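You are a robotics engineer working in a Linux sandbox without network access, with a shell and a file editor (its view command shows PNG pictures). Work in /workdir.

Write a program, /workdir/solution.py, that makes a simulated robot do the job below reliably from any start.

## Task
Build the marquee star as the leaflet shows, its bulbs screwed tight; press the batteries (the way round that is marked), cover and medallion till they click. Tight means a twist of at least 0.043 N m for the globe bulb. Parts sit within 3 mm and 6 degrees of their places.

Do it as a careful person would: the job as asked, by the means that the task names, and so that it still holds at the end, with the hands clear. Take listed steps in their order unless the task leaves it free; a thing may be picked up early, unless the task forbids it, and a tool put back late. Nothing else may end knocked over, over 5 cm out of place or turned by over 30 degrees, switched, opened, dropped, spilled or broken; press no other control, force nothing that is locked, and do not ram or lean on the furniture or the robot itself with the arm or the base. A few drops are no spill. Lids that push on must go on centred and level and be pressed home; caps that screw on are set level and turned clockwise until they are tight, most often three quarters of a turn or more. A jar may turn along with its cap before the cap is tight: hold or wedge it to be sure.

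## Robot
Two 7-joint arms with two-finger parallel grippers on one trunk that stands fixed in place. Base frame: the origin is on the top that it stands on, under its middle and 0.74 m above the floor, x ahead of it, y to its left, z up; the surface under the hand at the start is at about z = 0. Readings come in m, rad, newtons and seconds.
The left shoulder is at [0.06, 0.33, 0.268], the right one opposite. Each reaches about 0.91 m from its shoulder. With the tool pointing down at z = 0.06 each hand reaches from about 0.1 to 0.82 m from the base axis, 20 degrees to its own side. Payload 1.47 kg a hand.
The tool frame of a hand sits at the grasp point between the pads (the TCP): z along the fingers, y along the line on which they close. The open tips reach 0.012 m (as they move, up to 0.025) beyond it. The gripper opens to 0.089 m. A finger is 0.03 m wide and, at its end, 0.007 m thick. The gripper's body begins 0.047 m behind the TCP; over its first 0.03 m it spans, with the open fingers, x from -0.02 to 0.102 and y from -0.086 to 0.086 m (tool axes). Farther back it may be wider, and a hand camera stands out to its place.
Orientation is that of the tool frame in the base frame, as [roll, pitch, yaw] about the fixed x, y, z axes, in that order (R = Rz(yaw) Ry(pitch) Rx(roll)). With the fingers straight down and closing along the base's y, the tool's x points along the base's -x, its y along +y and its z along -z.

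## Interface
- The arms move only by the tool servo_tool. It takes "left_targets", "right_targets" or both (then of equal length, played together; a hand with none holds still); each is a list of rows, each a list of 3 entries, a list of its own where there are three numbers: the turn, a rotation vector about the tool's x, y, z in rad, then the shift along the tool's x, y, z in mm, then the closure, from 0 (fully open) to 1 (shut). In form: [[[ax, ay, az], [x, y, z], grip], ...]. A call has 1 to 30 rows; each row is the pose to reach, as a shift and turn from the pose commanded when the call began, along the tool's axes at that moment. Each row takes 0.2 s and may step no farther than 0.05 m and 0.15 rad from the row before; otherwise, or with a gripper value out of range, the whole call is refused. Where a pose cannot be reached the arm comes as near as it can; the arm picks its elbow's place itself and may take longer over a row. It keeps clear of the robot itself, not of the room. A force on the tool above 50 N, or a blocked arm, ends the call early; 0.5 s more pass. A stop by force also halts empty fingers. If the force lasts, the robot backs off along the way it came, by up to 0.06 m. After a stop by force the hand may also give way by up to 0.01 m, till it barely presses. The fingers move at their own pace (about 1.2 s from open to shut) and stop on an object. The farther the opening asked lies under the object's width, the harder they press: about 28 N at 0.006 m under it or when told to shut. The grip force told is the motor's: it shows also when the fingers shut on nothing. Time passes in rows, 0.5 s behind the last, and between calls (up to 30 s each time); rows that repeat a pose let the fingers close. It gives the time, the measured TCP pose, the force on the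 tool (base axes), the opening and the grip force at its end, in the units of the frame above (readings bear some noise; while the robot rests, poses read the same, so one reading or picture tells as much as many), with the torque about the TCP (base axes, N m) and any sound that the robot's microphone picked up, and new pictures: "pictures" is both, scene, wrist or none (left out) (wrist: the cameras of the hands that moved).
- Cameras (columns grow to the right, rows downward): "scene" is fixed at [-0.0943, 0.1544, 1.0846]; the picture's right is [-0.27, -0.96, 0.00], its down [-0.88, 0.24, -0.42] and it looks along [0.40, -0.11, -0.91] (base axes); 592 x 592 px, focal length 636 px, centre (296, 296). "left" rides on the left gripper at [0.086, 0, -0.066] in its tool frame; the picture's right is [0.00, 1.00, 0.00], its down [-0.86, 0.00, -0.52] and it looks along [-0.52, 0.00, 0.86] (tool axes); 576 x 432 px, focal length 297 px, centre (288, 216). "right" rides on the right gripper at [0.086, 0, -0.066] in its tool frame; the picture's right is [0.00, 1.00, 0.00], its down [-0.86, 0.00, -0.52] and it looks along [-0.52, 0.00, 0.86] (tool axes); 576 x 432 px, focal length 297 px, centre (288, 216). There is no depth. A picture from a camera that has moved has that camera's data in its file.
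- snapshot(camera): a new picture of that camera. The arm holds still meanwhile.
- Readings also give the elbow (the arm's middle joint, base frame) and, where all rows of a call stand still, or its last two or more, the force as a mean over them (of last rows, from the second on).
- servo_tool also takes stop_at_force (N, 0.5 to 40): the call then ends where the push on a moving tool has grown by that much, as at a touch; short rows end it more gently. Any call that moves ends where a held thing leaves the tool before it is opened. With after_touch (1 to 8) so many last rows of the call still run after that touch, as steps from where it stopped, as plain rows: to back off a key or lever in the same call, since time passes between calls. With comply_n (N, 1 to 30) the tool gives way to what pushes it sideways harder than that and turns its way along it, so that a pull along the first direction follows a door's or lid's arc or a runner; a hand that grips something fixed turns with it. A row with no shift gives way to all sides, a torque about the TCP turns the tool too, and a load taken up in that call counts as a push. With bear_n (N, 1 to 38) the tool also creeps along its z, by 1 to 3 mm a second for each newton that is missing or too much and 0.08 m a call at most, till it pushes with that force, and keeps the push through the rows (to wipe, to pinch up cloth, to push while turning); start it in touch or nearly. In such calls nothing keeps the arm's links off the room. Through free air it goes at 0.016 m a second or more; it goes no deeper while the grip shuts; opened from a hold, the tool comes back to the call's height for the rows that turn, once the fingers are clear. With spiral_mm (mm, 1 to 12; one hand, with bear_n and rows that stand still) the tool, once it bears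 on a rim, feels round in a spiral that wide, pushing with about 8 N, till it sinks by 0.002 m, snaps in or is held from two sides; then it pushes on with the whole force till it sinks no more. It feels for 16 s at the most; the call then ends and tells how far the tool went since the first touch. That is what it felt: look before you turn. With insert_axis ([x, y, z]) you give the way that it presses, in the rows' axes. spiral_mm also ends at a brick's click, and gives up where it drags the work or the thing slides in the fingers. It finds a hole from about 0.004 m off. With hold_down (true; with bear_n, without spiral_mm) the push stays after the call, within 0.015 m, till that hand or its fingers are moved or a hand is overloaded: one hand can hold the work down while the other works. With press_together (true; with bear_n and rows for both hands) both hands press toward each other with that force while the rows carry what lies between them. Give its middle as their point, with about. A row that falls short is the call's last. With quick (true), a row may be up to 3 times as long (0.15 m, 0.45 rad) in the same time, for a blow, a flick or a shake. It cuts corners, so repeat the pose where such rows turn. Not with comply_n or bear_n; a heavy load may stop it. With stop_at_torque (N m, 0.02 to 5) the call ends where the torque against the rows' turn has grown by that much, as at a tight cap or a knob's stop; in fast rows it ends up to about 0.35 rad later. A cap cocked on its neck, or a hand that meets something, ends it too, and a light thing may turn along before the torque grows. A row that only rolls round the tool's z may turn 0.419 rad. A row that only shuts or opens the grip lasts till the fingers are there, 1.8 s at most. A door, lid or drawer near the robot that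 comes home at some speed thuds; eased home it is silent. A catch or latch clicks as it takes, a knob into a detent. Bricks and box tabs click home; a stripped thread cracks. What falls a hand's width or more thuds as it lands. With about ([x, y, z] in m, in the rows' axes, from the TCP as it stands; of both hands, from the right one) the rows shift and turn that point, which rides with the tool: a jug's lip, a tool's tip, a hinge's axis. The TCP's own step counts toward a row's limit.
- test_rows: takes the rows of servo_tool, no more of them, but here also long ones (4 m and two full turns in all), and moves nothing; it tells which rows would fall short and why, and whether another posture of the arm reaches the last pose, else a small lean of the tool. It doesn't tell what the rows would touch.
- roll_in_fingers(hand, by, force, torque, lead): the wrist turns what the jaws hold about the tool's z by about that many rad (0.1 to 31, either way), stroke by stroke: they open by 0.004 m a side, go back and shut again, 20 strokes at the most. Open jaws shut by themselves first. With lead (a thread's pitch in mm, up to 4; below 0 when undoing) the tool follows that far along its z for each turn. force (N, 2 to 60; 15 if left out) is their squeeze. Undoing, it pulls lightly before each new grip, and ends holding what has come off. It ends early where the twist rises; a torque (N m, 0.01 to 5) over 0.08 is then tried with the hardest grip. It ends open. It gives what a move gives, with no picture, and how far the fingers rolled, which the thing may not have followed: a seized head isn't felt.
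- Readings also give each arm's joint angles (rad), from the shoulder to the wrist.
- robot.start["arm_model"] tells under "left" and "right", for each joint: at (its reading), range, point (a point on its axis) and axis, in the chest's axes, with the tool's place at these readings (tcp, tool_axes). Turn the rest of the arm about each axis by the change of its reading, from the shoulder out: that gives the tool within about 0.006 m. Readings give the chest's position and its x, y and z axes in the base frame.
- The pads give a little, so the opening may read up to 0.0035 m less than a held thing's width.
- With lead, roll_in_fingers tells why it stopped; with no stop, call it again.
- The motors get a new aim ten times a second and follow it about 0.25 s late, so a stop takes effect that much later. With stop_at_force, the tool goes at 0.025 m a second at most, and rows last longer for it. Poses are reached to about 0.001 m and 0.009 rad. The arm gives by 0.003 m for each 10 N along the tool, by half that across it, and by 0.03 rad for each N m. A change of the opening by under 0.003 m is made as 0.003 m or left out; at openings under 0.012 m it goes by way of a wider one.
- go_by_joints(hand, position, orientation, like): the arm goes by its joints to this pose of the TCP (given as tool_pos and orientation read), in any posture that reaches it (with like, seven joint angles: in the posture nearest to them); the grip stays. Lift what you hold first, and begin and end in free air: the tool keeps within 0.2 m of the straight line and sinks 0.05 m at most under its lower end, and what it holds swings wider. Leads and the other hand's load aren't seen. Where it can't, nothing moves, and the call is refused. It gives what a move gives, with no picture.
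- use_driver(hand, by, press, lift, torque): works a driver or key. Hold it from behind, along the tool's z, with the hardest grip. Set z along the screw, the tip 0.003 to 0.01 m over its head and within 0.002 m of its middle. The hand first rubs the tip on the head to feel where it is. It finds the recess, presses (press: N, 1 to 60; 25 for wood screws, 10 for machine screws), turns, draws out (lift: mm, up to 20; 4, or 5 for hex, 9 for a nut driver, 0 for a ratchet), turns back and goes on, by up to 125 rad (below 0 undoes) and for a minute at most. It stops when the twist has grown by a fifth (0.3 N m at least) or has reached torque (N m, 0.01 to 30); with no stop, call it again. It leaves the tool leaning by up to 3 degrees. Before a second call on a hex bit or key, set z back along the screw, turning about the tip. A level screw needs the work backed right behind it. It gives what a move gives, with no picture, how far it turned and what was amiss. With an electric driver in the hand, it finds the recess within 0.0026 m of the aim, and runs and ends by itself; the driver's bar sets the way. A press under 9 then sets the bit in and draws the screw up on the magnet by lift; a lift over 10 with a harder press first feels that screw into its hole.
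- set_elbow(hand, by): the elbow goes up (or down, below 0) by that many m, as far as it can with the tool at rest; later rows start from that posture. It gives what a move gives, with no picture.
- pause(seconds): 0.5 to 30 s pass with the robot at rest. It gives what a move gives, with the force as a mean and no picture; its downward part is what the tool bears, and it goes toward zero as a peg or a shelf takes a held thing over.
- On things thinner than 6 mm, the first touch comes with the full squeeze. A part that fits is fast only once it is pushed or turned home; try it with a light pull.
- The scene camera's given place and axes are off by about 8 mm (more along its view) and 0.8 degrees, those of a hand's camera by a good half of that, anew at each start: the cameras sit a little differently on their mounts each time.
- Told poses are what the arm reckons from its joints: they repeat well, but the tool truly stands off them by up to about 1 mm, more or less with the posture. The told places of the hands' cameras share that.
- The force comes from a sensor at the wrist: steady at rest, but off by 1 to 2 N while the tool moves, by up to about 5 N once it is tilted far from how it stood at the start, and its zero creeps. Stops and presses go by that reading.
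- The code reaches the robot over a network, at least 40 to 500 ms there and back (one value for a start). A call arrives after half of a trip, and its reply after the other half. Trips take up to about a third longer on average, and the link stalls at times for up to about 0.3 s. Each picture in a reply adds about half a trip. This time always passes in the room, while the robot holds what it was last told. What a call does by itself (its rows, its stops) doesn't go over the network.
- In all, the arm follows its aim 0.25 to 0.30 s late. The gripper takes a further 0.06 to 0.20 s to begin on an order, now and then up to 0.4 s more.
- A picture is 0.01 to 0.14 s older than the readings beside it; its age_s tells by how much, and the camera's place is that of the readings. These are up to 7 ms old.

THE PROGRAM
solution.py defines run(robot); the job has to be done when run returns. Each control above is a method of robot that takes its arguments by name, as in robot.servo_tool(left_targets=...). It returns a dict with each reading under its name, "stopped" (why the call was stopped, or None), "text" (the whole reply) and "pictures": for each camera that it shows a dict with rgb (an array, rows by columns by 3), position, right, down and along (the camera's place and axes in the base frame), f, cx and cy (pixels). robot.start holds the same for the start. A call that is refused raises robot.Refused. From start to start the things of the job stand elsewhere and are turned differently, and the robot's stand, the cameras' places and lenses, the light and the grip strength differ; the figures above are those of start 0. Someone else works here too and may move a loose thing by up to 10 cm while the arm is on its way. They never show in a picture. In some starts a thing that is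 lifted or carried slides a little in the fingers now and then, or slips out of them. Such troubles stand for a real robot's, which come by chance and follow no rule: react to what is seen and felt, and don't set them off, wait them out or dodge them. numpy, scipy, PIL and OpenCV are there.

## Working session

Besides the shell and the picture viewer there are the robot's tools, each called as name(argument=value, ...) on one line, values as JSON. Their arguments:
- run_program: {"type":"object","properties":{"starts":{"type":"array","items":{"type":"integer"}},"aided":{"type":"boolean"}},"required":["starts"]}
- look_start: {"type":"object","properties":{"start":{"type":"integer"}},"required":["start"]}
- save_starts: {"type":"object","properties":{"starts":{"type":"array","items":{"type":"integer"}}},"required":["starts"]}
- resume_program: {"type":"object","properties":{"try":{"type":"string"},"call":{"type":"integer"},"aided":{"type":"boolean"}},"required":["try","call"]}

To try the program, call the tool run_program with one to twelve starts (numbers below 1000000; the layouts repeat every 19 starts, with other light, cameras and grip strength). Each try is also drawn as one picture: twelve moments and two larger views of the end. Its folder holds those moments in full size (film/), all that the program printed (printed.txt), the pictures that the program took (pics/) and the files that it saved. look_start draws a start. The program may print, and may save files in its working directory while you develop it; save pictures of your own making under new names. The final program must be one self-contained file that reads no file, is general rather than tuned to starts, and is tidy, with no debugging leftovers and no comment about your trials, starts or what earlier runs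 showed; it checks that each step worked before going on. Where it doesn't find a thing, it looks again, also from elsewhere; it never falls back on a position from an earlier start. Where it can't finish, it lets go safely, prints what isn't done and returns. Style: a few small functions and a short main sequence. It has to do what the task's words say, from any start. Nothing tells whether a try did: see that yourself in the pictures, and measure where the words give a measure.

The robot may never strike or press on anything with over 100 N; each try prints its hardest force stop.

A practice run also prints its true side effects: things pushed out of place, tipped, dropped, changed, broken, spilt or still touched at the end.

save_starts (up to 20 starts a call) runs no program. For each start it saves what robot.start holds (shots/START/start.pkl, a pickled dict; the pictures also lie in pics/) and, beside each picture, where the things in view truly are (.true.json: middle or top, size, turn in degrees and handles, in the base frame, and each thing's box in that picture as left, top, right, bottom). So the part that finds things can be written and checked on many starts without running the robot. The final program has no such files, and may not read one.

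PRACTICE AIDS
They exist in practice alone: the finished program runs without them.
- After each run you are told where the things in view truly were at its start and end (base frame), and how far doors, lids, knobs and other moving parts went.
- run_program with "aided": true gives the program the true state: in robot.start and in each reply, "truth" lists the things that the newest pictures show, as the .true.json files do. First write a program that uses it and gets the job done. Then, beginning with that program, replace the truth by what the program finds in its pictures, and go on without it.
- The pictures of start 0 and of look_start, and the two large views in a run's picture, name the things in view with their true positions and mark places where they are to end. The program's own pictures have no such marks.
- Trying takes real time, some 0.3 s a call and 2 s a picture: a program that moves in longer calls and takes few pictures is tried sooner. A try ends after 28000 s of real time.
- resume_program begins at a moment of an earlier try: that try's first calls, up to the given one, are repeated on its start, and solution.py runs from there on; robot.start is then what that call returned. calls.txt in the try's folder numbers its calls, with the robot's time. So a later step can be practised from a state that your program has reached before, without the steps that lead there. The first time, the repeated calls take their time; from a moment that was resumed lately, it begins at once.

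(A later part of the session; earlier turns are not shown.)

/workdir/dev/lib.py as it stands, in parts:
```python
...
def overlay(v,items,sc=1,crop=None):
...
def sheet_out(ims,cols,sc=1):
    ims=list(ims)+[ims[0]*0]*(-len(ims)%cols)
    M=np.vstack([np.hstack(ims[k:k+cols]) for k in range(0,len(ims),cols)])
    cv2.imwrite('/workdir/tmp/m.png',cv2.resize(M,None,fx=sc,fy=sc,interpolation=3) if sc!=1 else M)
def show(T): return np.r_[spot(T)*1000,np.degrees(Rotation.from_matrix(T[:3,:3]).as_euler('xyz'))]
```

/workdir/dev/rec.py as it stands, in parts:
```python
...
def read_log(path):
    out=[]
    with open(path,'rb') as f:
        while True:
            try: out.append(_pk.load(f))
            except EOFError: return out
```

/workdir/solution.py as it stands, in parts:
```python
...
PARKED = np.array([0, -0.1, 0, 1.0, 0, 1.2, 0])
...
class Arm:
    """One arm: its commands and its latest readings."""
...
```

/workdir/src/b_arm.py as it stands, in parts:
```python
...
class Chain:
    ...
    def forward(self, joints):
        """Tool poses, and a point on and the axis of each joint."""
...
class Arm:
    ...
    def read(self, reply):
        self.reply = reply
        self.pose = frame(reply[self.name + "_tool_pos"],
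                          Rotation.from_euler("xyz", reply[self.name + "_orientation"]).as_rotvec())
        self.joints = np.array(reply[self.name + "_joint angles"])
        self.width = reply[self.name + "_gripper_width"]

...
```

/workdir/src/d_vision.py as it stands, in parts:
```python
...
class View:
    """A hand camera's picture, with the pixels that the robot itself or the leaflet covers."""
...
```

```bash
cd /workdir && cat src/e_plan.py dev/lib.py dev/rec.py solution.py | head -420
```

```text
# ---------------------------------------------------------------- keeping clear

def hand_clearance(poses, opening, obstacles, wall):
    """The gap between the hand at each pose and the obstacles (spheres), the table and the wall."""
    boxes = hand_boxes(opening)
    extremes = apply(poses, corners(boxes).reshape(-1, 3))
    gaps = np.minimum(extremes[..., 2].min(1) + 0.004, (wall[3] - extremes @ wall[:3]).min(1))
    middles, halves = boxes.mean(1), (boxes[:, 1] - boxes[:, 0]) / 2
    for index, back in enumerate(inv(poses)):
        local = apply(back, obstacles[:, :3])
        local[:, 1] = abs(local[:, 1])
        near = (abs(local - (0.03, 0, -0.06)).max(1) - obstacles[:, 3] < 0.12)
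        outside = norm(np.maximum(abs(local[near, None] - middles) - halves, 0), axis=2)
        gaps[index] = min(gaps[index], (outside - obstacles[near, 3:]).min(initial=0.03))
    return gaps


def sphere_clearance(centres, radii, obstacles, wall):
    """The gap between each set of spheres and the obstacles and the wall."""
    gaps = (wall[3] - centres @ wall[:3] - radii).min(1)
    tall = obstacles[obstacles[:, 2] + obstacles[:, 3] > (centres[..., 2] - radii).min() - 0.03]
    for index, group in enumerate(centres):
        gaps[index] = min(gaps[index], (cdist(tall[:, :3], group) - tall[:, 3:] - radii).min(initial=0.03))
    return gaps


def crowding(gaps, least, ample):
    return np.where(gaps < least, np.inf, 2 * np.maximum(0, (ample - gaps) / (ample - least)) ** 2)


def postures(world, arm, poses):
    """The cost of the arm's best posture for each tool pose (infinite if there is none), and its joints."""
    chain, obstacles = arm.chain, world.obstacles(arm, parked=True)
    costs, best = np.full(len(poses), np.inf), np.zeros((len(poses), 7))
    for swivel in (0.0, 0.7, -0.7, 1.4, -1.4):
        todo = np.flatnonzero((costs > 0.4) & (norm(spot(poses @ shift(z=-0.247)) - chain.shoulder, axis=1) < 0.73))
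        joints, reached = chain.solve(poses[todo], chain.seeds(poses[todo], swivel))
        todo, joints = todo[reached], joints[reached]
        if len(todo):
            gaps = sphere_clearance(chain.links(joints)[:, 2:], LINK_RADII[2:], obstacles, world.wall)
            cost = chain.strain(joints) + crowding(gaps, 0.005, 0.025)
            better = cost < costs[todo]
            costs[todo[better]], best[todo[better]] = cost[better], joints[better]
    return costs, best


def rate(world, arm, poses, opening, ignore=(), approach=None):
    """The cost of working at each tool pose, coming straight from the approach poses."""
    obstacles = np.vstack([world.obstacles(arm, ignore, parked=True), arm.body()[:25]])
    costs = crowding(hand_clearance(poses, opening, obstacles, world.wall), 0.001, 0.008)
    free = np.flatnonzero(np.isfinite(costs))
    strain, joints = postures(world, arm, poses[free])
    costs[free] += strain
    if approach is not None:
        free, joints = free[np.isfinite(strain)], joints[np.isfinite(strain)]
        above, reached = arm.chain.solve(approach[free], joints)
        reached &= abs(above - joints).max(1, initial=0) < 1.0
        costs[free] += np.where(reached, arm.chain.strain(above) / 2, np.inf)
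        for poses_on_way in (approach[free], (approach[free] + poses[free]) / 2):
            costs[free] += crowding(hand_clearance(poses_on_way, opening, obstacles, world.wall), 0.001, 0.008)
    return costs


def way_clearance(world, arm, joints):
    """The gap to the surroundings at each of a series of postures, with what the hand holds."""
    tools, obstacles = arm.chain.forward(joints)[0], world.obstacles(arm)
    gaps = np.minimum(hand_clearance(tools, arm.width, np.vstack([obstacles, arm.body()[:25]]), world.wall),
                      sphere_clearance(arm.chain.links(joints)[:, 2:], LINK_RADII[2:], obstacles, world.wall))
    if arm.load:
        solid = arm.load.kind.solid[::3]
        centres = apply(tools @ arm.hold, solid[:, :3])
        gaps = np.minimum(gaps, sphere_clearance(centres, solid[:, 3], np.vstack([obstacles, arm.body()[:25]]), world.wall))
        gaps = np.minimum(gaps, (centres[..., 2] - solid[:, 3]).min(1))
    return gaps


def routes(arm, goal):
    """Ways through joint space to the goal posture: the direct one, then ever higher and wider ones."""
    ends = np.array([arm.joints, goal])
    yield ends
    tools = arm.chain.forward(ends)[0]
    for outward in (0.0, 0.08, -0.08):
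        for height in (0.04, 0.08, 0.14, 0.22, 0.32):
            away = outward * unit((spot(tools) - arm.chain.shoulder) * (1, 1, 0))
            rise = np.maximum(0, spot(tools)[:, 2].min() + height - spot(tools)[:, 2])
            raised, _ = arm.chain.solve(frame(away + vectors(z=rise)) @ tools, ends)
            raised[:, 6] = ends[:, 6]
            yield np.array([ends[0], *raised, ends[1]])
            middle = np.array([raised[:, 0].mean(), -0.2, 0, 2.0, 0, 1.35, ends[:, 6].mean()])
            yield np.array([ends[0], raised[0], middle, raised[1], ends[1]])


def legs(arm, start, end):
    """Splits a joint move until the tool stays near the straight line in each piece."""
    path = spot(arm.chain.forward(np.linspace(start, end, 9))[0])
    line = np.linspace(path[0], path[-1], 9)
    if norm(path - line, axis=1).max() < 0.12 and path[:, 2].min() > line[:, 2].min() - 0.03:
        return [end] if abs(end - start).max() > 0.004 else []
    return legs(arm, start, (start + end) / 2) + legs(arm, (start + end) / 2, end)


def go_to_posture(world, arm, goal):
    best, best_gap = None, -np.inf
    enough = min(0.018, way_clearance(world, arm, np.array([arm.joints, goal])).min() - 0.002)
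    for route in routes(arm, goal):
        way = np.vstack([np.linspace(a, b, int(abs(b - a).max() / 0.07) + 3) for a, b in zip(route, route[1:])])
        gap = way_clearance(world, arm, way).min()
        if gap > best_gap:
            best, best_gap = route, gap
        if gap >= enough:
            break
    if best_gap < min(enough, 0.004):
        raise Setback(f"no clear way for the {arm.name} arm")
    for start, end in zip(best, best[1:]):
        for joints in legs(arm, start, end):
            arm.swing(joints)


def park(world, arm):
    if abs(arm.joints - PARKED)[:6].max() > 0.1:
        go_to_posture(world, arm, np.append(PARKED[:6], np.clip(arm.joints[6], -2.5, 2.5)))


def travel(world, arm, pose, working=None):
    """Takes the tool to the pose through free air, in the posture that suits the working pose."""
    costs, joints = postures(world, arm, (pose if working is None else working)[None])
    joints, reached = arm.chain.solve(pose[None], joints)
    if not (np.isfinite(costs[0]) and reached[0]):
        raise Setback(f"out of the {arm.name} arm's reach")
    park(world, world.other(arm))
    go_to_posture(world, arm, joints[0])


def viewpoint(camera, yaw, lean):
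    """The tool pose that puts its camera there, looking down and leaning toward the yaw."""
    return frame(camera) @ turn(z=yaw) @ turn(y=-lean) @ DOWN @ inv(CAMERA)


import glob,pickle,json,sys,time
for _f in sorted(glob.glob('/workdir/src/*.py')): exec(compile(open(_f).read(),_f,'exec'))
exec(open('/workdir/dev/rec.py').read())
np.set_printoptions(precision=1,suppress=True,linewidth=170)
class FakeArm:
    def __init__(s,pose,width,mount=np.eye(4),doubt=0.001): s.pose=pose;s.width=width;s.mount=mount;s.doubt=doubt
def old(f,fix=None):
    d=pickle.load(open(f,'rb'));T=np.eye(4);T[:3,:3]=d['R'];T[:3,3]=d['p']
    v=View(d['pic'],FakeArm(T,d['w'],np.eye(4) if fix is None else frame(fix[:3],fix[3:6]),0.008 if fix is None else 0.001));v.rgb=d['pic']['rgb'];return v
PAL={'table':(0,90,0),'white':(255,255,255),'cream':(255,255,0),'wood':(160,100,60),'gold':(255,140,0),'dark':(255,0,255),'blue':(0,0,255),'red':(255,0,0)}
def classes(v):
    o=sum(v.colours[k][...,None]*np.array(c) for k,c in PAL.items())/np.maximum(1,sum(v.colours[k] for k in PAL))[...,None]
    return (o*(0.35+0.65*v.open[...,None])).astype(np.uint8)[...,::-1]
def overlay(v,items,sc=1,crop=None):
    im=cv2.resize((np.clip(v.image/2.6,0,1)**0.8*255).astype(np.uint8)[...,::-1],None,fx=sc,fy=sc,interpolation=cv2.INTER_CUBIC)
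    for kind,pose in items:
        rel=inv(v.camera)@pose
        if kind.edges:
            P,E_,N=v.edges(kind,rel,2);px=v.pixels(apply(rel,P));good=abs(np.nan_to_num(((px-E_)*N).sum(1),nan=9))<1
        else: px=v.pixels(apply(rel,kind.solid[::3,:3]));good=np.ones(len(px),bool)
        for p,g in zip(px,good): cv2.circle(im,tuple(((p.clip(-999,999)+.5)*sc-.5).round().astype(int)),1,(255,255,0) if g else (255,0,255),-1)
    if crop:
        c=((v.pixels(spot(inv(v.camera)@items[0][1]))+.5)*sc).astype(int).clip(0,(576*sc,432*sc));h=crop//2
        im=cv2.copyMakeBorder(im,h,h,h,h,0)[c[1]:c[1]+crop,c[0]:c[0]+crop]
    return im
def sheet_out(ims,cols,sc=1):
    ims=list(ims)+[ims[0]*0]*(-len(ims)%cols)
    M=np.vstack([np.hstack(ims[k:k+cols]) for k in range(0,len(ims),cols)])
    cv2.imwrite('/workdir/tmp/m.png',cv2.resize(M,None,fx=sc,fy=sc,interpolation=3) if sc!=1 else M)
def show(T): return np.r_[spot(T)*1000,np.degrees(Rotation.from_matrix(T[:3,:3]).as_euler('xyz'))]
import pickle as _pk, time as _tm
class Recorder:
    """dev only: logs every call and reply"""
    def __init__(s,robot):
        s._r=robot; s.start=robot.start; s.Refused=robot.Refused; s.n=0; s.f=open('log.pkl','wb'); s.t0=_tm.time(); s.wait=0
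        _pk.dump(('start',{},robot.start),s.f)
    def __getattr__(s,name):
        fn=getattr(s._r,name)
        def call(**kw):
            t=_tm.time()
            try: r=fn(**kw)
            except s.Refused as e:
                _pk.dump((name,kw,str(e)),s.f); s.f.flush(); print('  REFUSED',name,str(e)[:200]); raise
            s.wait+=_tm.time()-t; s.n+=1
            _pk.dump((name,kw,r),s.f); s.f.flush()
            return r
        return call
def read_log(path):
    out=[]
    with open(path,'rb') as f:
        while True:
            try: out.append(_pk.load(f))
            except EOFError: return out
"""Builds the marquee star: batteries, cover, face, five bulbs, medallion.

Lengths are in metres and angles in radians. A pose is a 4 x 4 matrix; most functions take stacks of them.
"""
from collections import namedtuple

import cv2
import numpy as np
from numpy.linalg import inv, norm
from scipy import ndimage
from scipy.optimize import least_squares
from scipy.spatial import ConvexHull
from scipy.spatial.distance import cdist
from scipy.spatial.transform import Rotation


class Setback(Exception):
    """A step did not work out; it may be tried again."""


# ---------------------------------------------------------------- geometry

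def vectors(x=0.0, y=0.0, z=0.0):
    return np.stack(np.broadcast_arrays(x, y, z), -1).astype(float)


def frame(position=(0, 0, 0), rotvec=(0, 0, 0)):
    position, rotvec = np.broadcast_arrays(np.asarray(position, float), np.asarray(rotvec, float))
    pose = np.zeros(position.shape[:-1] + (4, 4))
    pose[..., :3, :3] = Rotation.from_rotvec(np.array(rotvec).reshape(-1, 3)).as_matrix().reshape(pose[..., :3, :3].shape)
    pose[..., :3, 3] = position
    pose[..., 3, 3] = 1
    return pose


def shift(x=0.0, y=0.0, z=0.0):
    return frame(vectors(x, y, z))


def turn(x=0.0, y=0.0, z=0.0):
    return frame(rotvec=vectors(x, y, z))


def spot(pose):
    return pose[..., :3, 3]


def rotvec(pose):
    return Rotation.from_matrix(pose[..., :3, :3]).as_rotvec()


def heading(pose):
    return np.arctan2(pose[..., 1, 0], pose[..., 0, 0])


def apply(pose, points):
    return points @ np.swapaxes(pose[..., :3, :3], -1, -2) + pose[..., None, :3, 3]


def combine(*stacks):
    """Every product of one pose from each stack."""
    poses = np.eye(4)[None]
    for stack in stacks:
        poses = (poses[:, None] @ np.reshape(stack, (-1, 4, 4))).reshape(-1, 4, 4)
    return poses


def unit(vector):
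    return vector / np.maximum(norm(vector, axis=-1, keepdims=True), 1e-12)


def around(count):
    return np.arange(count) * 2 * np.pi / count


def ring(radius, z, count=24):
    return vectors(radius * np.cos(around(count)), radius * np.sin(around(count)), z)


def star(outer, inner, z):
    return ring(np.array([outer, inner] * 5), z, 10)


def rectangle(half_x, half_y, z):
    return vectors(half_x * np.array([1, -1, -1, 1]), half_y * np.array([1, 1, -1, -1]), z)


def grid(x, y, z):
    return vectors(*np.meshgrid(x, y, z)).reshape(-1, 3)


def sheet(half_x, half_y, z, step=0.006):
    return grid(*(np.linspace(-half, half, int(2 * half / step) + 2) for half in (half_x, half_y)), z)


def sides(corners, step):
    """Points along a closed polygon, and its direction at each."""
    points, directions = [], []
    for start, end in zip(corners, np.roll(corners, -1, 0)):
        count = max(1, round(norm(end - start) / step))
        points.append(start + np.outer((np.arange(count) + 0.5) / count, end - start))
        directions.append(np.tile(unit(end - start), (count, 1)))
    return np.vstack(points), np.vstack(directions)


def spheres(points, radius=0.0):
    return np.c_[points, np.broadcast_to(radius, len(points))]


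# ---------------------------------------------------------------- the robot

FULL_OPENING = 0.0887
DOWN = turn(y=np.pi)
CAMERA = frame((0.086, 0, -0.066), (0, -0.541, 0))
PARKED = np.array([0, -0.1, 0, 1.0, 0, 1.2, 0])
LINK_RADII = np.array([.09, .07, .065, .07, .085, .07, .065, .06, .06, .06, .055, .05])
POST = np.vstack([spheres(ring(0.035, 0.025, 12) - (0.01, 0, 0), 0.025),
                  spheres(sheet(0.085, 0.012, 0.085, 0.015) - (0.028, 0, 0), 0.022),
                  spheres(np.linspace((-0.015, 0, 0.12), (-0.17, 0, 0.85), 26), 0.035)])


def fingertip(opening):
    """How far the fingertips reach beyond the TCP; the fingers swing on a parallelogram."""
    return np.sqrt(0.055 ** 2 - (opening / 2 - 0.0089) ** 2) - 0.0297


def hand_boxes(opening):
    """The hand as boxes (lowest corner, highest corner) on its +y side; it is symmetric."""
    tip, pad = fingertip(opening), opening / 2
    return np.array([[(-.016, pad, tip - .02), (.016, pad + .008, tip)],
                     [(-.016, pad, tip - .036), (.016, pad + .014, tip - .02)],
                     [(-.02, pad, tip - .1), (.02, pad + .04, tip - .036)],
                     [(-.03, -.055, -.077), (.04, .055, -.047)],
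                     [(-.045, -.06, -.15), (.045, .06, -.077)],
                     [(0, -.025, -.105), (.105, .025, -.047)]])


def corners(boxes):
    both = np.concatenate([boxes, boxes * (1, -1, 1)])
    return np.array([grid(*box.T) for box in both])


class Chain:
    """Kinematics of one arm."""

    def __init__(self, model, chest):
        self.zero = np.array(model["at"])
        self.limits = np.array(model["range"])
        self.points = apply(chest, np.array(model["point"]))
        self.axes = unit(np.array(model["axis"])) @ chest[:3, :3].T
        self.tool = chest @ frame(model["tcp"], Rotation.from_matrix(np.array(model["tool_axes"]).T).as_rotvec())
        self.shoulder = self.points[0]

    def forward(self, joints):
        """Tool poses, and a point on and the axis of each joint."""
        pose, points, axes = np.tile(np.eye(4), (len(joints), 1, 1)), [], []
        for point, axis, angle in zip(self.points, self.axes, (joints - self.zero).T[..., None, None]):
            points.append(pose[:, :3, :3] @ point + spot(pose))
            axes.append(pose[:, :3, :3] @ axis)
            cross = np.cross(np.eye(3), axis)
            pose[:, :3, :3] = pose[:, :3, :3] @ (np.eye(3) + np.sin(angle) * cross + (1 - np.cos(angle)) * (cross @ cross))
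            pose[:, :3, 3] = points[-1] - pose[:, :3, :3] @ point
        return pose @ self.tool, np.stack(points, 1), np.stack(axes, 1)

    def solve(self, poses, seeds):
        """Joint angles near the seeds, and whether they reach the poses."""
        joints, low, high = seeds.copy(), self.limits[:, 0] + 0.06, self.limits[:, 1] - 0.06
        low[3] = 0.55
        for damping in np.geomspace(3e-3, 1e-5, 22):
            tool, points, axes = self.forward(joints)
            error = np.c_[spot(poses) - spot(tool), 0.3 * (poses[:, :3, 2] - tool[:, :3, 2])]
            jacobian = np.concatenate([np.cross(axes, spot(tool)[:, None] - points),
                                       0.3 * np.cross(axes, tool[:, None, :3, 2])], -1)
            square = jacobian.transpose(0, 2, 1) @ jacobian + damping * np.eye(6)
            step = (jacobian @ np.linalg.solve(square, error[..., None]))[..., 0]
            joints = np.clip(joints + step / np.maximum(1, abs(step).max(1, keepdims=True) / 0.5), low, high)
        roll = heading(inv(tool) @ poses) * np.sign((axes[:, 6] * tool[:, :3, 2]).sum(1))
        joints[:, 6] = (joints[:, 6] + roll + np.pi) % (2 * np.pi) - np.pi
        return joints, (norm(error, axis=1) < 1e-3) & (abs(joints[:, 6]) < high[6])

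    def seeds(self, poses, swivel):
        wrist = spot(poses @ shift(z=-0.25)) - self.shoulder
        joints = np.tile([swivel, -0.3, -swivel, 2.1, 0, 0.9, 0], (len(poses), 1))
        joints[:, 0] += self.axes[0, 2] * np.arctan2(wrist[:, 1], wrist[:, 0])
        return joints

    def strain(self, joints):
        """A cost for postures that are near a joint's end, stretched out or low at the elbow."""
        room = np.minimum(joints - self.limits[:, 0], self.limits[:, 1] - joints)
        room[:, 3] = np.minimum(room[:, 3], joints[:, 3] - 0.55)
        drop = 0.3 - (self.forward(joints)[1][:, 3, 2] - self.shoulder[2])
        return (np.maximum(0, 1 - room / 0.4) ** 2).sum(1) + 0.1 * joints[:, 2] ** 2 + 0.03 * joints[:, 4] ** 2 + drop

    def links(self, joints):
        """Centres of the spheres (LINK_RADII) that hold the links from the shoulder to the flange."""
        tool, points, _ = self.forward(joints)
        knots = np.stack([points[:, 0], points[:, 3], points[:, 5], points[:, 6], spot(tool @ shift(z=-0.19))], 1)
        place = np.array([0, .25, .5, .75, 1, 1.2, 1.4, 1.6, 1.8, 2, 3, 4])
        weights = np.maximum(0, 1 - abs(place[:, None] - np.arange(5)))
        return weights @ knots


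class Arm:
    """One arm: its commands and its latest readings."""

    def __init__(self, robot, name):
        self.robot, self.name = robot, name
        chest = frame(robot.start["chest position"],
                      Rotation.from_matrix(np.array(robot.start["chest axes"]).T).as_rotvec())
        self.chain = Chain(robot.start["arm_model"][name], chest)
        self.mount = np.eye(4)
        self.load, self.hold = None, None
        self.read(robot.start)
        self.aim, self.opening = self.pose, self.width

    def read(self, reply):
        self.reply = reply
        self.pose = frame(reply[self.name + "_tool_pos"],
                          Rotation.from_euler("xyz", reply[self.name + "_orientation"]).as_rotvec())
        self.joints = np.array(reply[self.name + "_joint angles"])
        self.width = reply[self.name + "_gripper_width"]

    def body(self):
        column = np.linspace(self.chain.shoulder * (1, 1, 0), self.chain.shoulder, 9)
        return np.vstack([spheres(column, 0.055), spheres(ring(0.06, 0, 16) + column[0], 0.012),
                          spheres(self.chain.links(self.joints[None])[0], LINK_RADII),
                          spheres(apply(self.pose, vectors(z=(-0.13, -0.08, -0.03))), 0.09)])

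    def servo(self, goal, count, **options):
```

View /workdir/start0/pics/000_scene.png

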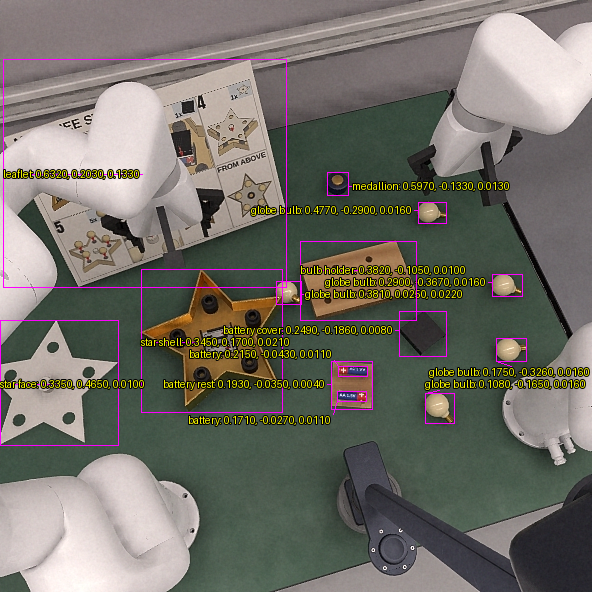

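```bash
cd /workdir && sed -n '/^def run/,$p' solution.py; cat tmp/truth.py; python tmp/truth.py | cut -c1-420; ls runs/*; cat dev/exp0.py
```

```text
def run(robot):
    robot=Recorder(robot); w=W(robot)
    T=list(robot.start['truth'])
    for a in w.arms: a.reach(shift(z=max(0,0.36-spot(a.pose)[2]))@a.pose)
    for a,s in zip(w.arms,(1,-1)):
        for x,y,yaw,lean in ((0.42,0.28,0.9,0.4),(0.45,0.1,0.0,0.25),(0.3,0.08,-0.9,0.0),(0.36,0.25,-2.4,0.3)):
            try:
                travel(w,a,viewpoint((x,s*y,0.46),s*yaw,lean)); r=robot.snapshot(camera=a.name); T+=r['truth']
                print(a.name,a.joints,a.reply[a.name+'_elbow'])
            except (Setback,robot.Refused) as e: print('fail',e)
    print('real',_tm.time()-robot.t0,robot.wait,a.reply['time'])
import json,pickle,numpy as np
for s in range(19):
    T={}
    d=pickle.load(open(f'shots/{s}/start.pkl','rb'))
    print('---',s, d['left_tool_pos'],d['right_tool_pos'],d['pictures']['scene']['position'],d['pictures']['scene']['f'])
    seen=set();out=[]
    for c in ['scene','left','right']:
        for t in json.load(open(f'shots/{s}/pics/000_{c}.true.json'))['things']:
            k=(t['name'],tuple(t['centre']))
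            if k in seen: continue
            seen.add(k)
            n=t['name'].split()[-1][:5]
            out.append(f"{n}{'' if c=='scene' else '*'}({t['centre'][0]*1000:.0f},{t['centre'][1]*1000:.0f},{t['centre'][2]*1000:.0f} y{t['yaw']:.0f}"+(f" t{t['tilt']}" if t['tilt'] else '')+')')
    print(' '.join(out))
--- 0 [0.4205, 0.1937, 0.2596] [0.3945, -0.2419, 0.27] [-0.0943  0.1544  1.0846] 636.1
shell(345,170,21 y-90) face(335,465,10 y-175) batte(171,-27,11 y-110 t9) batte(215,-43,11 y70 t9) cover(249,-186,8 y22) bulb(477,-290,16 y-126 t67) bulb(108,-165,16 y-127 t67) bulb(290,-367,16 y-95 t67) bulb(381,25,22 y111 t115) bulb(175,-326,16 y-114 t67) medal(597,-133,13 y59) leafl(632,203,133 y-83) holde(382,-105,10 y-90) rest(193,-35,4 y-110)
--- 1 [0.4554, -0.0808, 0.2561] [0.0688, -0.7306, 0.2467] [-0.0977 -0.0254  0.7784] 294.3
shell(296,-151,21 y-91) face(213,129,10 y-97) batte(218,-355,11 y-88 t9) batte(264,-353,11 y92 t9) cover(207,-472,8 y-132) bulb(498,-330,16 y-107 t67) bulb(214,-641,16 y-72 t67) bulb(522,-465,16 y122 t67) bulb(412,-372,36 y-90) bulb(517,-410,16 y-157 t67) medal(324,-552,13 y28) leafl(555,-21,133 y-87) holde(382,-405,10 y-90) rest(241,-354,4 y-88) numer(250,-1057,8 y-85 t90)
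--- 2 [0.3978, 0.288, 0.3147] [0.4532, -0.0961, 0.2749] [-0.0841 -0.0496  1.1348] 663.2
shell(292,251,21 y9) face(233,551,10 y-164) batte(178,24,11 y-81 t9) batte(223,31,11 y99 t9) cover(204,-95,8 y-33) bulb(211,-189,16 y-31 t67) bulb(27,133,16 y129 t67) bulb(322,-278,16 y3 t67) bulb(445,-110,16 y-74 t67) bulb(83,-183,16 y95 t67) medal(98,-110,13 y156) holde(332,-55,10 y-90) leafl(588,318,133 y-88) rest(201,28,4 y-81)
--- 3 [0.4054, 0.223, 0.2903] [0.4386, -0.1483, 0.2594] [1.0054 0.7418 0.6353] 512.7
shell(521,87,21 y-77) face(826,-15,10 y0) batte(271,76,11 y177 t9) batte(268,30,11 y-3 t9) cover(148,173,8 y-80) bulb(31,118,16 y-120 t67) bulb(324,187,16 y-87 t67) bulb(192,1,22 y94 t115) bulb(441,-111,16 y178 t67) bulb(279,-214,16 y-74 t67) medal(188,-239,13 y67) leafl(581,-303,133 y-176) rest(270,53,4 y177) holde(182,-74,10 y176)
--- 4 [0.4625, 0.0094, 0.259] [0.4115, -0.2801, 0.354] [ 0.0035 -0.4801  0.9631] 604.6
shell(197,135,21 y177) face(314,448,10 y-72) batte(146,-45,11 y-100 t9) batte(191,-53,11 y80 t9) cover(144,-162,8 y-57) bulb(375,48,16 y115 t67) bulb(495,-269,16 y-87 t67) bulb(167,-283,16 y150 t67) bulb(245,-76,16 y140 t67) bulb(406,-338,16 y146 t67) medal(19,-184,13 y90) leafl(589,49,133 y-94) holde(332,-155,10 y-90) rest(168,-49,4 y-100)
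--- 5 [0.4207, 0.3166, 0.2869] [0.3888, -0.0503, 0.3321] [-0.0293  0.2449  1.1869] 635.5
shell(307,229,21 y-105) face(260,598,10 y-114) batte(176,-24,11 y-57 t9) batte(214,2,11 y123 t9) cover(57,195,8 y-103) bulb(337,-308,16 y17 t67) bulb(431,-124,16 y-134 t67) bulb(456,-205,16 y63 t67) bulb(192,-236,16 y-85 t67) bulb(108,-124,16 y-158 t67) medal(87,-9,13 y-12) leafl(582,245,133 y-87) holde(332,-55,10 y-90) rest(195,-11,4 y-57)
--- 6 [0.3667, 0.2825, 0.3061] [0.3801, -0.0947, 0.2904] [0.0919 1.0345 0.5007] 665.2
shell(348,161,21 y-90) face(291,487,10 y-176) batte(163,-42,11 y-95 t9) batte(209,-46,11 y85 t9) cover(155,156,8 y-123) bulb(352,-273,17 y-172 t76) bulb(145,46,16 y-64 t67) bulb(491,-168,16 y-179 t67) bulb(497,22,17 y-99 t76) bulb(139,-154,16 y176 t67) medal(531,-99,13 y-16) holde(382,-105,10 y-90) leafl(636,267,133 y-92) rest(186,-44,4 y-95)
--- 7 [0.4105, 0.2138, 0.2881] [0.3632, -0.147, 0.3368] [-0.1038  0.0202  0.7724] 285.0
shell(357,241,21 y-87) face(236,533,10 y1) batte(242,55,11 y-95 t9) batte(288,51,11 y85 t9) cover(98,56,8 y-24) bulb(137,185,16 y-90 t67) bulb(242,-72,16 y-10 t67) bulb(294,-228,16 y-54 t67) bulb(537,-46,16 y-11 t67) bulb(98,-74,16 y73 t67) medal(382,-272,13 y-123) leafl(630,230,133 y-85) holde(382,-55,10 y-90) rest(265,53,4 y-95)
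--- 8 [0.3548, 0.166, 0.32] [0.3774, -0.1066, 0.3446] [-0.5902  1.1152  0.4124] 794.6
shell(353,176,21 y-89) face(314,512,10 y-4) batte(169,-40,11 y-125 t9) batte(207,-66,11 y55 t9) cover(124,-181,8 y-92) bulb(563,-82,16 y118 t67) bulb(445,3,17 y77 t76) bulb(450,-136,16 y-92 t67) bulb(315,-301,16 y-45 t67) medal(107,160,13 y-151) holde(369,-103,10 y-93) leafl(641,181,133 y-85) rest(188,-53,4 y-125)
--- 9 [0.4623, 0.0236, 0.3156] [0.3622, -0.3926, 0.3166] [ 0.0506 -0.7689  0.7063] 556.7
shell(340,68,21 y-86) face(333,393,10 y-84) batte(230,-173,11 y-98 t9) batte(276,-180,11 y82 t9) cover(515,-226,8 y-106) bulb(352,-139,36 y-90) bulb(303,-275,22 y-162 t115) bulb(452,-109,16 y70 t67) medal(456,-356,13 y-37) leafl(630,55,133 y-89) holde(382,-205,10 y-90) rest(253,-177,4 y-98)
--- 10 [0.3751, 0.1118, 0.3375] [0.4442, -0.2969, 0.2604] [-0.0104 -0.4403  0.9166] 543.0
shell(314,177,21 y-90) face(388,489,10 y97) batte(218,-45,11 y-92 t9) batte(264,-47,11 y88 t9) cover(247,-240,8 y117) bulb(305,-22,23 y95 t49) bulb(91,-98,16 y-108 t67) bulb(110,46,16 y-167 t67) bulb(502,-170,16 y-63 t67) bulb(373,-219,16 y-171 t67) medal(236,-127,13 y-173) holde(382,-105,10 y-90) leafl(634,233,133 y-88) rest(241,-46,4 y-92)
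--- 11 [0.4339, 0.161, 0.2797] [0.4519, -0.2215, 0.264] [-0.1365 -0.4071  0.8815] 588.9
shell(314,229,21 y-86) face(216,535,10 y96) batte(116,22,11 y-108 t9) batte(160,8,11 y72 t9) cover(52,-123,8 y60) bulb(119,111,16 y1 t67) bulb(440,12,16 y-87 t67) bulb(225,-125,16 y-85 t67) bulb(330,-257,16 y178 t67) bulb(144,-209,16 y26 t67) medal(230,-175,13 y-1) leafl(591,252,133 y-93) holde(332,-55,10 y-90) rest(138,15,4 y-108)
--- 12 [0.4623, -0.0164, 0.2807] [0.3438, -0.3097, 0.3534] [-0.1036 -0.4933  0.944 ] 588.1
shell(345,151,21 y-88) face(298,502,10 y84) batte(98,36,11 y-74 t9) batte(142,48,11 y106 t9) cover(457,-294,8 y-81) bulb(115,204,16 y-157 t67) bulb(225,-328,16 y147 t67) bulb(225,-224,16 y-20 t67) bulb(234,-160,16 y-110 t67) bulb(132,-137,16 y-95 t67) medal(101,-204,13 y5) leafl(598,142,133 y-92) holde(382,-105,10 y-90) rest(120,42,4 y-74)
--- 13 [0.4494, 0.3238, 0.2578] [0.3837, -0.0779, 0.3339] [-0.843   1.7167  1.5479] 813.3
shell(288,239,21 y-87) face(118,561,10 y-124) batte(169,41,11 y-111 t9) cover(512,-98,8 y62) bulb(267,-183,16 y63 t67) bulb(82,204,16 y22 t67) bulb(464,-234,16 y-126 t67) bulb(200,-243,16 y58 t67) medal(160,-64,13 y-124) leafl(565,247,133 y-79) holde(332,-55,10 y-90) rest(190,33,4 y-111)
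--- 14 [0.4261, 0.1798, 0.2975] [0.4261, -0.1807, 0.2534] [-0.1323 -0.3526  0.9567] 665.5
shell(357,206,21 y-88) face(393,531,10 y5) batte(231,-5,11 y-100 t9) batte(276,-13,11 y80 t9) cover(60,111,8 y173) bulb(529,-147,16 y-28 t67) bulb(55,-89,16 y-11 t67) bulb(166,136,16 y173 t67) bulb(444,2,22 y-22 t115) bulb(327,-260,16 y134 t67) medal(228,-270,13 y44) holde(375,-86,10 y-88) leafl(643,161,133 y-86) rest(253,-9,4 y-100)
--- 15 [0.3654, 0.2844, 0.3164] [0.3847, -0.0728, 0.2915] [-0.0498 -0.3142  0.9809] 763.0
shell(295,220,21 y-90) face(269,524,10 y-151) batte(163,33,11 y-107 t9) batte(207,19,11 y73 t9) cover(92,199,8 y30) bulb(273,-274,16 y-86 t67) bulb(252,-91,22 y175 t115) bulb(243,51,17 y169 t76) bulb(414,5,16 y-124 t67) bulb(418,-123,22 y-4 t115) medal(169,-227,13 y-92) holde(326,-50,10 y-80) leafl(576,304,133 y-83) rest(185,26,4 y-107)
--- 16 [0.4368, 0.151, 0.2664] [0.3711, -0.1261, 0.3174] [-0.386  -0.2527  0.7673] 497.7
shell(319,248,21 y175) face(216,591,10 y-142) batte(218,-34,11 y-101 t9) batte(263,-43,11 y79 t9) cover(110,35,8 y-12) bulb(459,20,22 y-32 t115) bulb(135,-222,16 y179 t67) bulb(424,-215,16 y18 t67) bulb(131,-97,16 y-113 t67) bulb(625,5,16 y-4 t67) medal(296,-174,13 y148) leafl(616,332,133 y-99) holde(368,-27,10 y-96) rest(241,-38,4 y-101)
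--- 17 [0.3848, 0.0749, 0.295] [0.397, -0.2381, 0.3272] [0.0942 0.821  0.8339] 686.2
shell(373,170,21 y-90) face(356,475,10 y1) batte(209,-18,11 y-106 t9) batte(254,-31,11 y74 t9) cover(262,-145,8 y-14) bulb(194,128,16 y-113 t67) bulb(97,-56,16 y149 t67) bulb(358,-241,16 y-6 t67) bulb(81,-179,16 y-135 t67) bulb(545,-80,16 y14 t67) medal(348,-335,13 y118) leafl(622,174,133 y-91) holde(382,-105,10 y-90) rest(232,-25,4 y-106)
--- 18 [0.3825, 0.0843, 0.3434] [0.3972, -0.2375, 0.3169] [-0.207  -0.3326  0.9245] 639.0
shell(371,125,21 y-91) face(328,472,10 y-69) batte(145,-98,11 y-94 t9) batte(191,-101,11 y86 t9) bulb(472,-242,16 y-126 t67) bulb(168,118,16 y-106 t67) bulb(250,-214,16 y52 t67) bulb(476,-47,16 y53 t67) bulb(75,-147,16 y10 t67) medal(376,-296,13 y104) holde(382,-155,10 y-90) leafl(631,88,133 y-87) rest(168,-100,4 y-94)
runs/002_start0:
bat0.pkl
bat0.png
bulb0.pkl
bulb0.png
calls.txt
cover0.pkl
cover0.png
cover1.pkl
cover1.png
cover2.pkl
cover2.png
face0.pkl
face0.png
face1.pkl
face1.png
film
film.png
holder0.pkl
holder0.png
leaf0.pkl
leaf0.png
leaf1.pkl
leaf1.png
leaf2.pkl
leaf2.png
leaf3.pkl
leaf3.png
leaf4.pkl
leaf4.png
leaf5.pkl
leaf5.png
leaf_all.pkl
leaf_all.png
medal0.pkl
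medal0.png
pics
printed.txt
shell0.pkl
shell0.png
shell1.pkl
shell1.png
shell2.pkl
shell2.png
shell3.pkl
shell3.png
solution.py

runs/003_start3:
pics

runs/004_start0:
b0_done.pkl
b0_done.png
b0_held.pkl
b0_held.png
b0_over.pkl
b0_over.png
b0_pre.pkl
b0_pre.png
b0_touch.pkl
b0_touch.png
b1_done.pkl
b1_done.png
b1_held.pkl
b1_held.png
b1_over.pkl
b1_over.png
b1_pre.pkl
b1_pre.png
b1_rel.pkl
b1_rel.png
b1_touch.pkl
b1_touch.png
calls.txt
film
film.png
fing0.pkl
fing0.png
fing14.pkl
fing14.png
fing40.pkl
fing40.png
fing58.pkl
fing58.png
fing88.pkl
fing88.png
pics
printed.txt
solution.py

runs/005_start0:
b0_done.pkl
b0_done.png
b0_held.pkl
b0_held.png
b0_over.pkl
b0_over.png
b0_pre.pkl
b0_pre.png
b0_touch.pkl
b0_touch.png
b1_done.pkl
b1_done.png
b1_held.pkl
b1_held.png
b1_over.pkl
b1_over.png
b1_pre.pkl
b1_pre.png
b1_rel.pkl
b1_rel.png
b1_touch.pkl
b1_touch.png
c_done.pkl
c_done.png
c_held.pkl
c_held.png
c_over.pkl
c_over.png
c_pre.pkl
c_pre.png
c_touch.pkl
c_touch.png
calls.txt
film
film.png
fing0.pkl
fing0.png
fing14.pkl
fing14.png
fing40.pkl
fing40.png
fing58.pkl
fing58.png
fing88.pkl
fing88.png
pics
printed.txt
solution.py

runs/006_start0:
calls.txt
f_done.pkl
f_done.png
f_held.pkl
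f_held.png
f_over.pkl
f_over.png
film
film.png
pics
printed.txt
s_done.pkl
s_done.png
s_over.pkl
s_over.png
s_touch.pkl
s_touch.png
solution.py
u_held.pkl
u_held.png
u_held2.pkl
u_held2.png
u_in.pkl
u_in.png
u_over.pkl
u_over.png
u_pre0.pkl
u_pre0.png
u_pre1.pkl
u_pre1.png
u_rel.pkl
u_rel.png
u_top0.pkl
u_top0.png

runs/007_start0:
calls.txt
film
film.png
m_done.pkl
m_done.png
m_held.pkl
m_held.png
m_over.pkl
m_over.png
m_pre.pkl
m_pre.png
pics
printed.txt
s_done0.pkl
s_done0.png
s_done1.pkl
s_done1.png
s_done2.pkl
s_done2.png
s_tw0.pkl
s_tw0.png
s_tw1.pkl
s_tw1.png
s_tw2.pkl
s_tw2.png
solution.py

runs/008_start0:
calls.txt
film
film.png
log.pkl
pics
printed.txt
solution.py

runs/008_start1:
calls.txt
film
film.png
log.pkl
pics
printed.txt
solution.py

runs/008_start3:
calls.txt
film
film.png
log.pkl
pics
printed.txt
solution.py
import sys; sys.path.insert(0,'/workdir/dev')
from base0 import *
from kin0 import *
np.set_printoptions(precision=4,suppress=True,linewidth=200)
import pickle
def tip(w): return 0.012+np.sqrt(0.055**2-(0.035465-(0.0887-w)/2)**2)-0.04204
def G(w): return float(np.clip(1-w/0.0887,0,1))
class A(H):
    def __init__(s,robot,name):
        super().__init__(robot,name)
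        st=pickle.load(open('/workdir/shots/0/start.pkl','rb'))
        s.ch=Chain(st['arm_model'][name],np.array([0,0,0.268]))
    def show(s,tag=''):
        r=s.r;n=s.n
        mm=lambda v:np.round(np.array(v)*1000,1)
        extra=[l[:230] for l in r['text'].split('\n') if not l.startswith(('left_','right_','time','chest','left joints','right joints','stops so','stopped in'))]
        print(tag,'p',*mm(r[n+'_tool_pos']),'F',*r[n+'_wrist_force'],'T',*r[n+'_wrist_torque'],'w',mm(r[n+'_gripper_width']),r[n+'_grip_force'],(r['stopped'] or '')[:95],*extra)
    def fly(s,p,R):
        p=np.array(p,float)
        for sw in (0.3,0.8,-0.4,1.3):
            q,ok=s.ch.ik(p,R,s.ch.seed(p,sw))
            if ok[0]: break
        else: print('no ik',p)
        s.r=s.robot.go_by_joints(hand=s.n,position=list(p),orientation=list(Rot.from_matrix(R).as_euler('xyz')),like=list(q[0]))
        s.show('fly')
    def rows(s,rows,**kw):
        s.r=s.robot.servo_tool(**{s.n+'_targets':rows},**kw)
    def up(s,z): s.go(s.p*[1,1,0]+[0,0,z])
    def touch(s,d,f=3,**kw): s.go(s.p+[0,0,-d],step=0.002,stop_at_force=f,**kw); s.show('touch')
    def press(s,f,n=10,**kw): s.rows([[[0,0,0],[0,0,0],s.g]]*n,bear_n=f,**kw); s.show('press')
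    def truth(s,r,*names): print([ (t['name'],t['centre'],t['yaw'],t['tilt']) for t in r.get('truth',[]) if any(n in t['name'] for n in names)])
def down(yaw,tilt=0): return rz(yaw)@ry(-tilt)@DOWN
```

```bash
cd /workdir && cat > tmp/t1.py <<'E'
exec(open('/workdir/dev/lib.py').read())
class R: pass
def load(run):
    L=read_log(run+'/log.pkl'); r=R(); r.start=L[0][2]
    arms={n:Arm(r,n) for n in('left','right')}; views=[]; truth={}
    for name,kw,rep in L:
        if isinstance(rep,str): continue
        for t in rep.get('truth',[]): truth[(t['name'],tuple(np.round(t['centre'],2)))]=t
        if name=='snapshot':
            a=arms[kw['camera']]; a.read(rep); v=View(rep['pictures'][a.name],a); views.append(v)
    return arms,views,list(truth.values())
if __name__=='__main__':
    arms,views,truth=load('runs/008_start0')
    for a in arms.values():
        T,P,_=a.chain.forward(PARKED[None]); print(a.name,show(T[0]),P[0,3]*1000, a.chain.axes[0])
        print(a.chain.limits.T)
    print(truth[0])
    sheet_out([overlay(v,[]) for v in views],4,0.6)
E
python tmp/t1.py; python - <<'E'
import pickle,sys
sys.path.insert(0,'/workdir/dev')
from rec import read_log
L=read_log('/workdir/runs/008_start0/log.pkl')
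print([ (l[0]) for l in L]); print(L[4][2].keys()); print(L[3][2]['text'][:1500])
E
```

```text
['start', 'servo_tool', 'servo_tool', 'go_by_joints', 'go_by_joints', 'snapshot', 'go_by_joints', 'snapshot', 'go_by_joints', 'snapshot', 'go_by_joints', 'snapshot', 'go_by_joints', 'go_by_joints', 'snapshot', 'go_by_joints', 'snapshot', 'go_by_joints', 'snapshot', 'go_by_joints', 'go_by_joints', 'snapshot']
dict_keys(['stopped', 'text', 'time', 'left_tool_pos', 'left_orientation', 'left_wrist_force', 'left_wrist_torque', 'left_gripper_width', 'left_grip_force', 'left_joint angles', 'left_elbow', 'right_tool_pos', 'right_orientation', 'right_wrist_force', 'right_wrist_torque', 'right_gripper_width', 'right_grip_force', 'right_joint angles', 'right_elbow', 'chest position', 'chest axes', 'truth', 'pictures'])
time: 5.9
left_tool_pos: [0.4199, 0.1932, 0.36]
left_orientation: [-3.141, 0.0, -3.142]
left_wrist_force: [0.0, 0.0, -0.3]
left_wrist_torque: [0.0, 0.01, 0.01]
left_gripper_width: 0.0887
left_grip_force: 0.0
left_joint angles: [1.272, -0.44, -0.705, 1.969, -0.279, 1.518, -2.51]
left_elbow: [0.066, 0.425, 0.55]
right_tool_pos: [0.5547, -0.3297, 0.7794]
right_orientation: [2.349, 0.763, 2.168]
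right_wrist_force: [-0.9, -0.3, 0.3]
right_wrist_torque: [0.04, -0.03, 0.04]
right_gripper_width: 0.0887
right_grip_force: 0.1
right_joint angles: [0.017, -0.094, -0.012, 0.991, -0.007, 1.208, -2.498]
right_elbow: [0.084, -0.3301, 0.5649]
chest position: [-0.0001, 0.0001, 0.2681]
chest axes: [[1.0, 0.0, 0.0], [0.0, 1.0, 0.0], [0.0, 0.0, 1.0]]Traceback (most recent call last):
  File "/workdir/tmp/t1.py", line 13, in <module>
    arms,views,truth=load('runs/008_start0')
                     ~~~~^^^^^^^^^^^^^^^^^^^
  File "/workdir/tmp/t1.py", line 10, in load
    a=arms[kw['camera']]; a.read(rep); v=View(rep['pictures'][a.name],a); views.append(v)
                          ~~~~~~^^^^^
  File "/workdir/src/b_arm.py", line 110, in read
    self.pose = frame(reply[self.name + "_tool_pos"],
                      ~~~~~^^^^^^^^^^^^^^^^^^^^^^^^^
KeyError: 'left_tool_pos'
```

View /workdir/tmp/m.png

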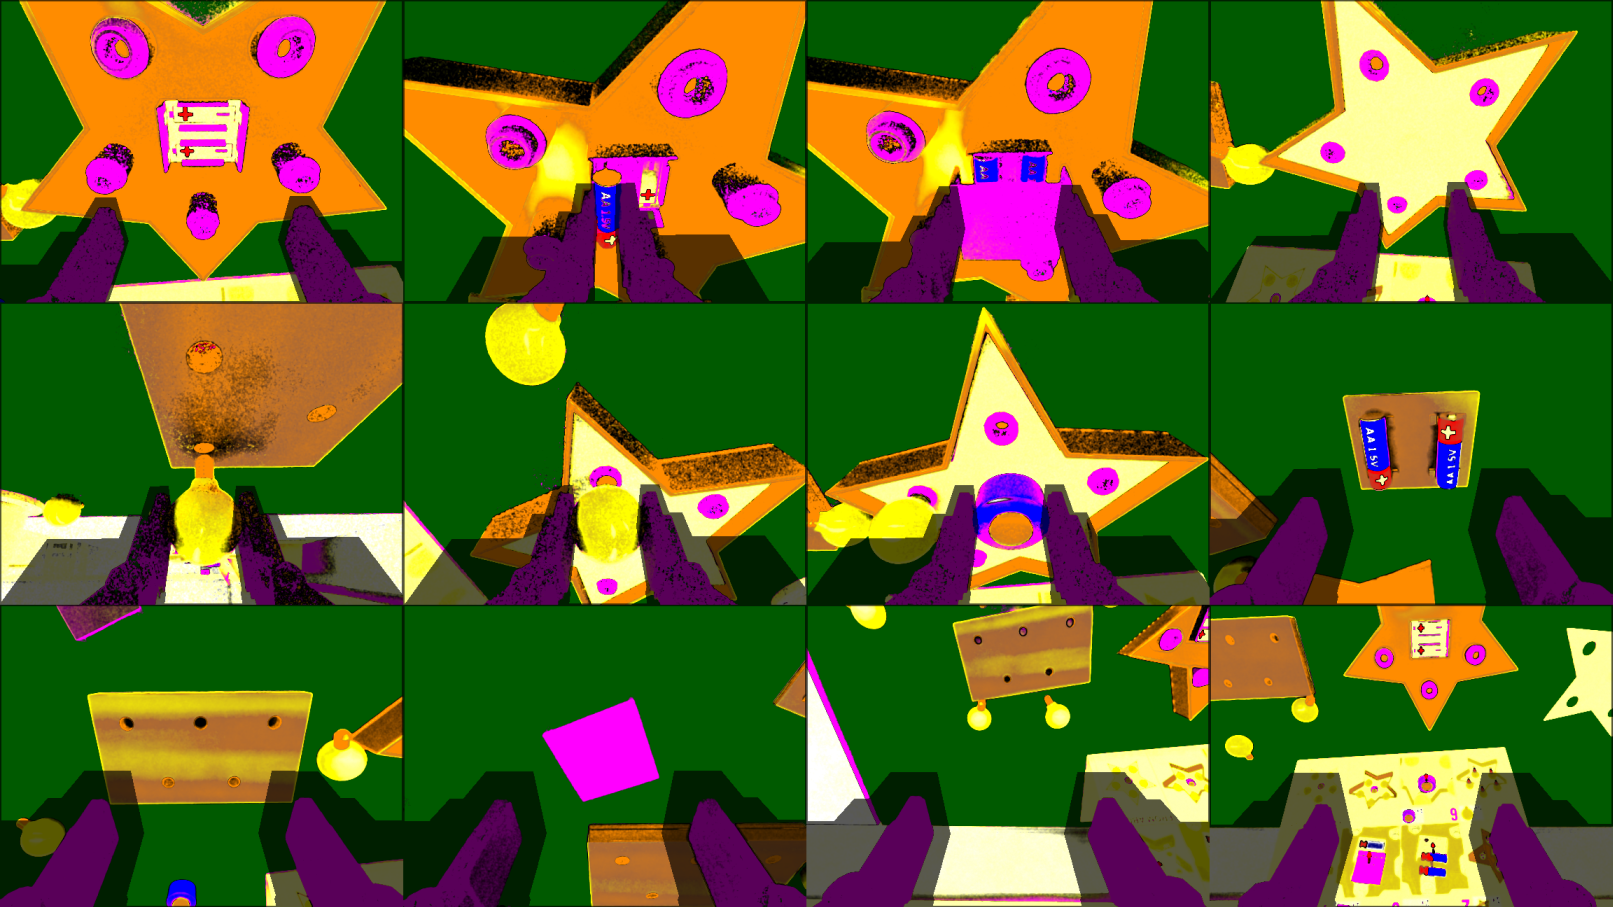

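```bash
cd /workdir && cat > tmp/t1.py <<'E'
exec(open('/workdir/dev/lib.py').read())
class R: pass
def load(run):
    L=read_log(run+'/log.pkl'); r=R(); r.start=L[0][2]
    arms={n:Arm(r,n) for n in('left','right')}; views=[]; truth={}
    for name,kw,rep in L:
        if isinstance(rep,str): continue
        for t in rep.get('truth',[]): truth[(t['name'],tuple(np.round(t['centre'],2)))]=t
        if 'left_tool_pos' in rep:
            for a in arms.values(): a.read(rep)
        if name=='snapshot':
            a=arms[kw['camera']]; v=View(rep['pictures'][a.name],a); views.append(v)
    return arms,views,list(truth.values())
if __name__=='__main__':
    arms,views,truth=load('runs/008_start0')
    for a in arms.values():
        T,P,_=a.chain.forward(PARKED[None]); print(a.name,show(T[0]),P[0,3]*1000, a.chain.axes[0])
    print(a.chain.limits.T)
    print(truth[0])
    sheet_out([overlay(v,[]) for v in views],4,0.6)
E
python tmp/t1.py
```

```text
left [ 510.2  112.6  821.7 -180.   -65.4  -25.8] [107.1 307.3 561.1] [ 0.  0. -1.]
right [ 510.4 -112.1  821.6 -180.   -65.4   25.8] [ 107.4 -307.1  561.1] [0. 0. 1.]
[[-3.1 -2.  -3.1 -0.1 -3.1 -1.7 -3.1]
 [ 3.1  2.1  3.1  3.2  3.1  3.1  3.1]]
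{'name': 'star shell', 'centre': [0.345, 0.17, 0.021], 'size': [0.257, 0.244, 0.042], 'yaw': -90.0, 'tilt': 0, 'foot_top_z': [0.0, 0.042]}
```

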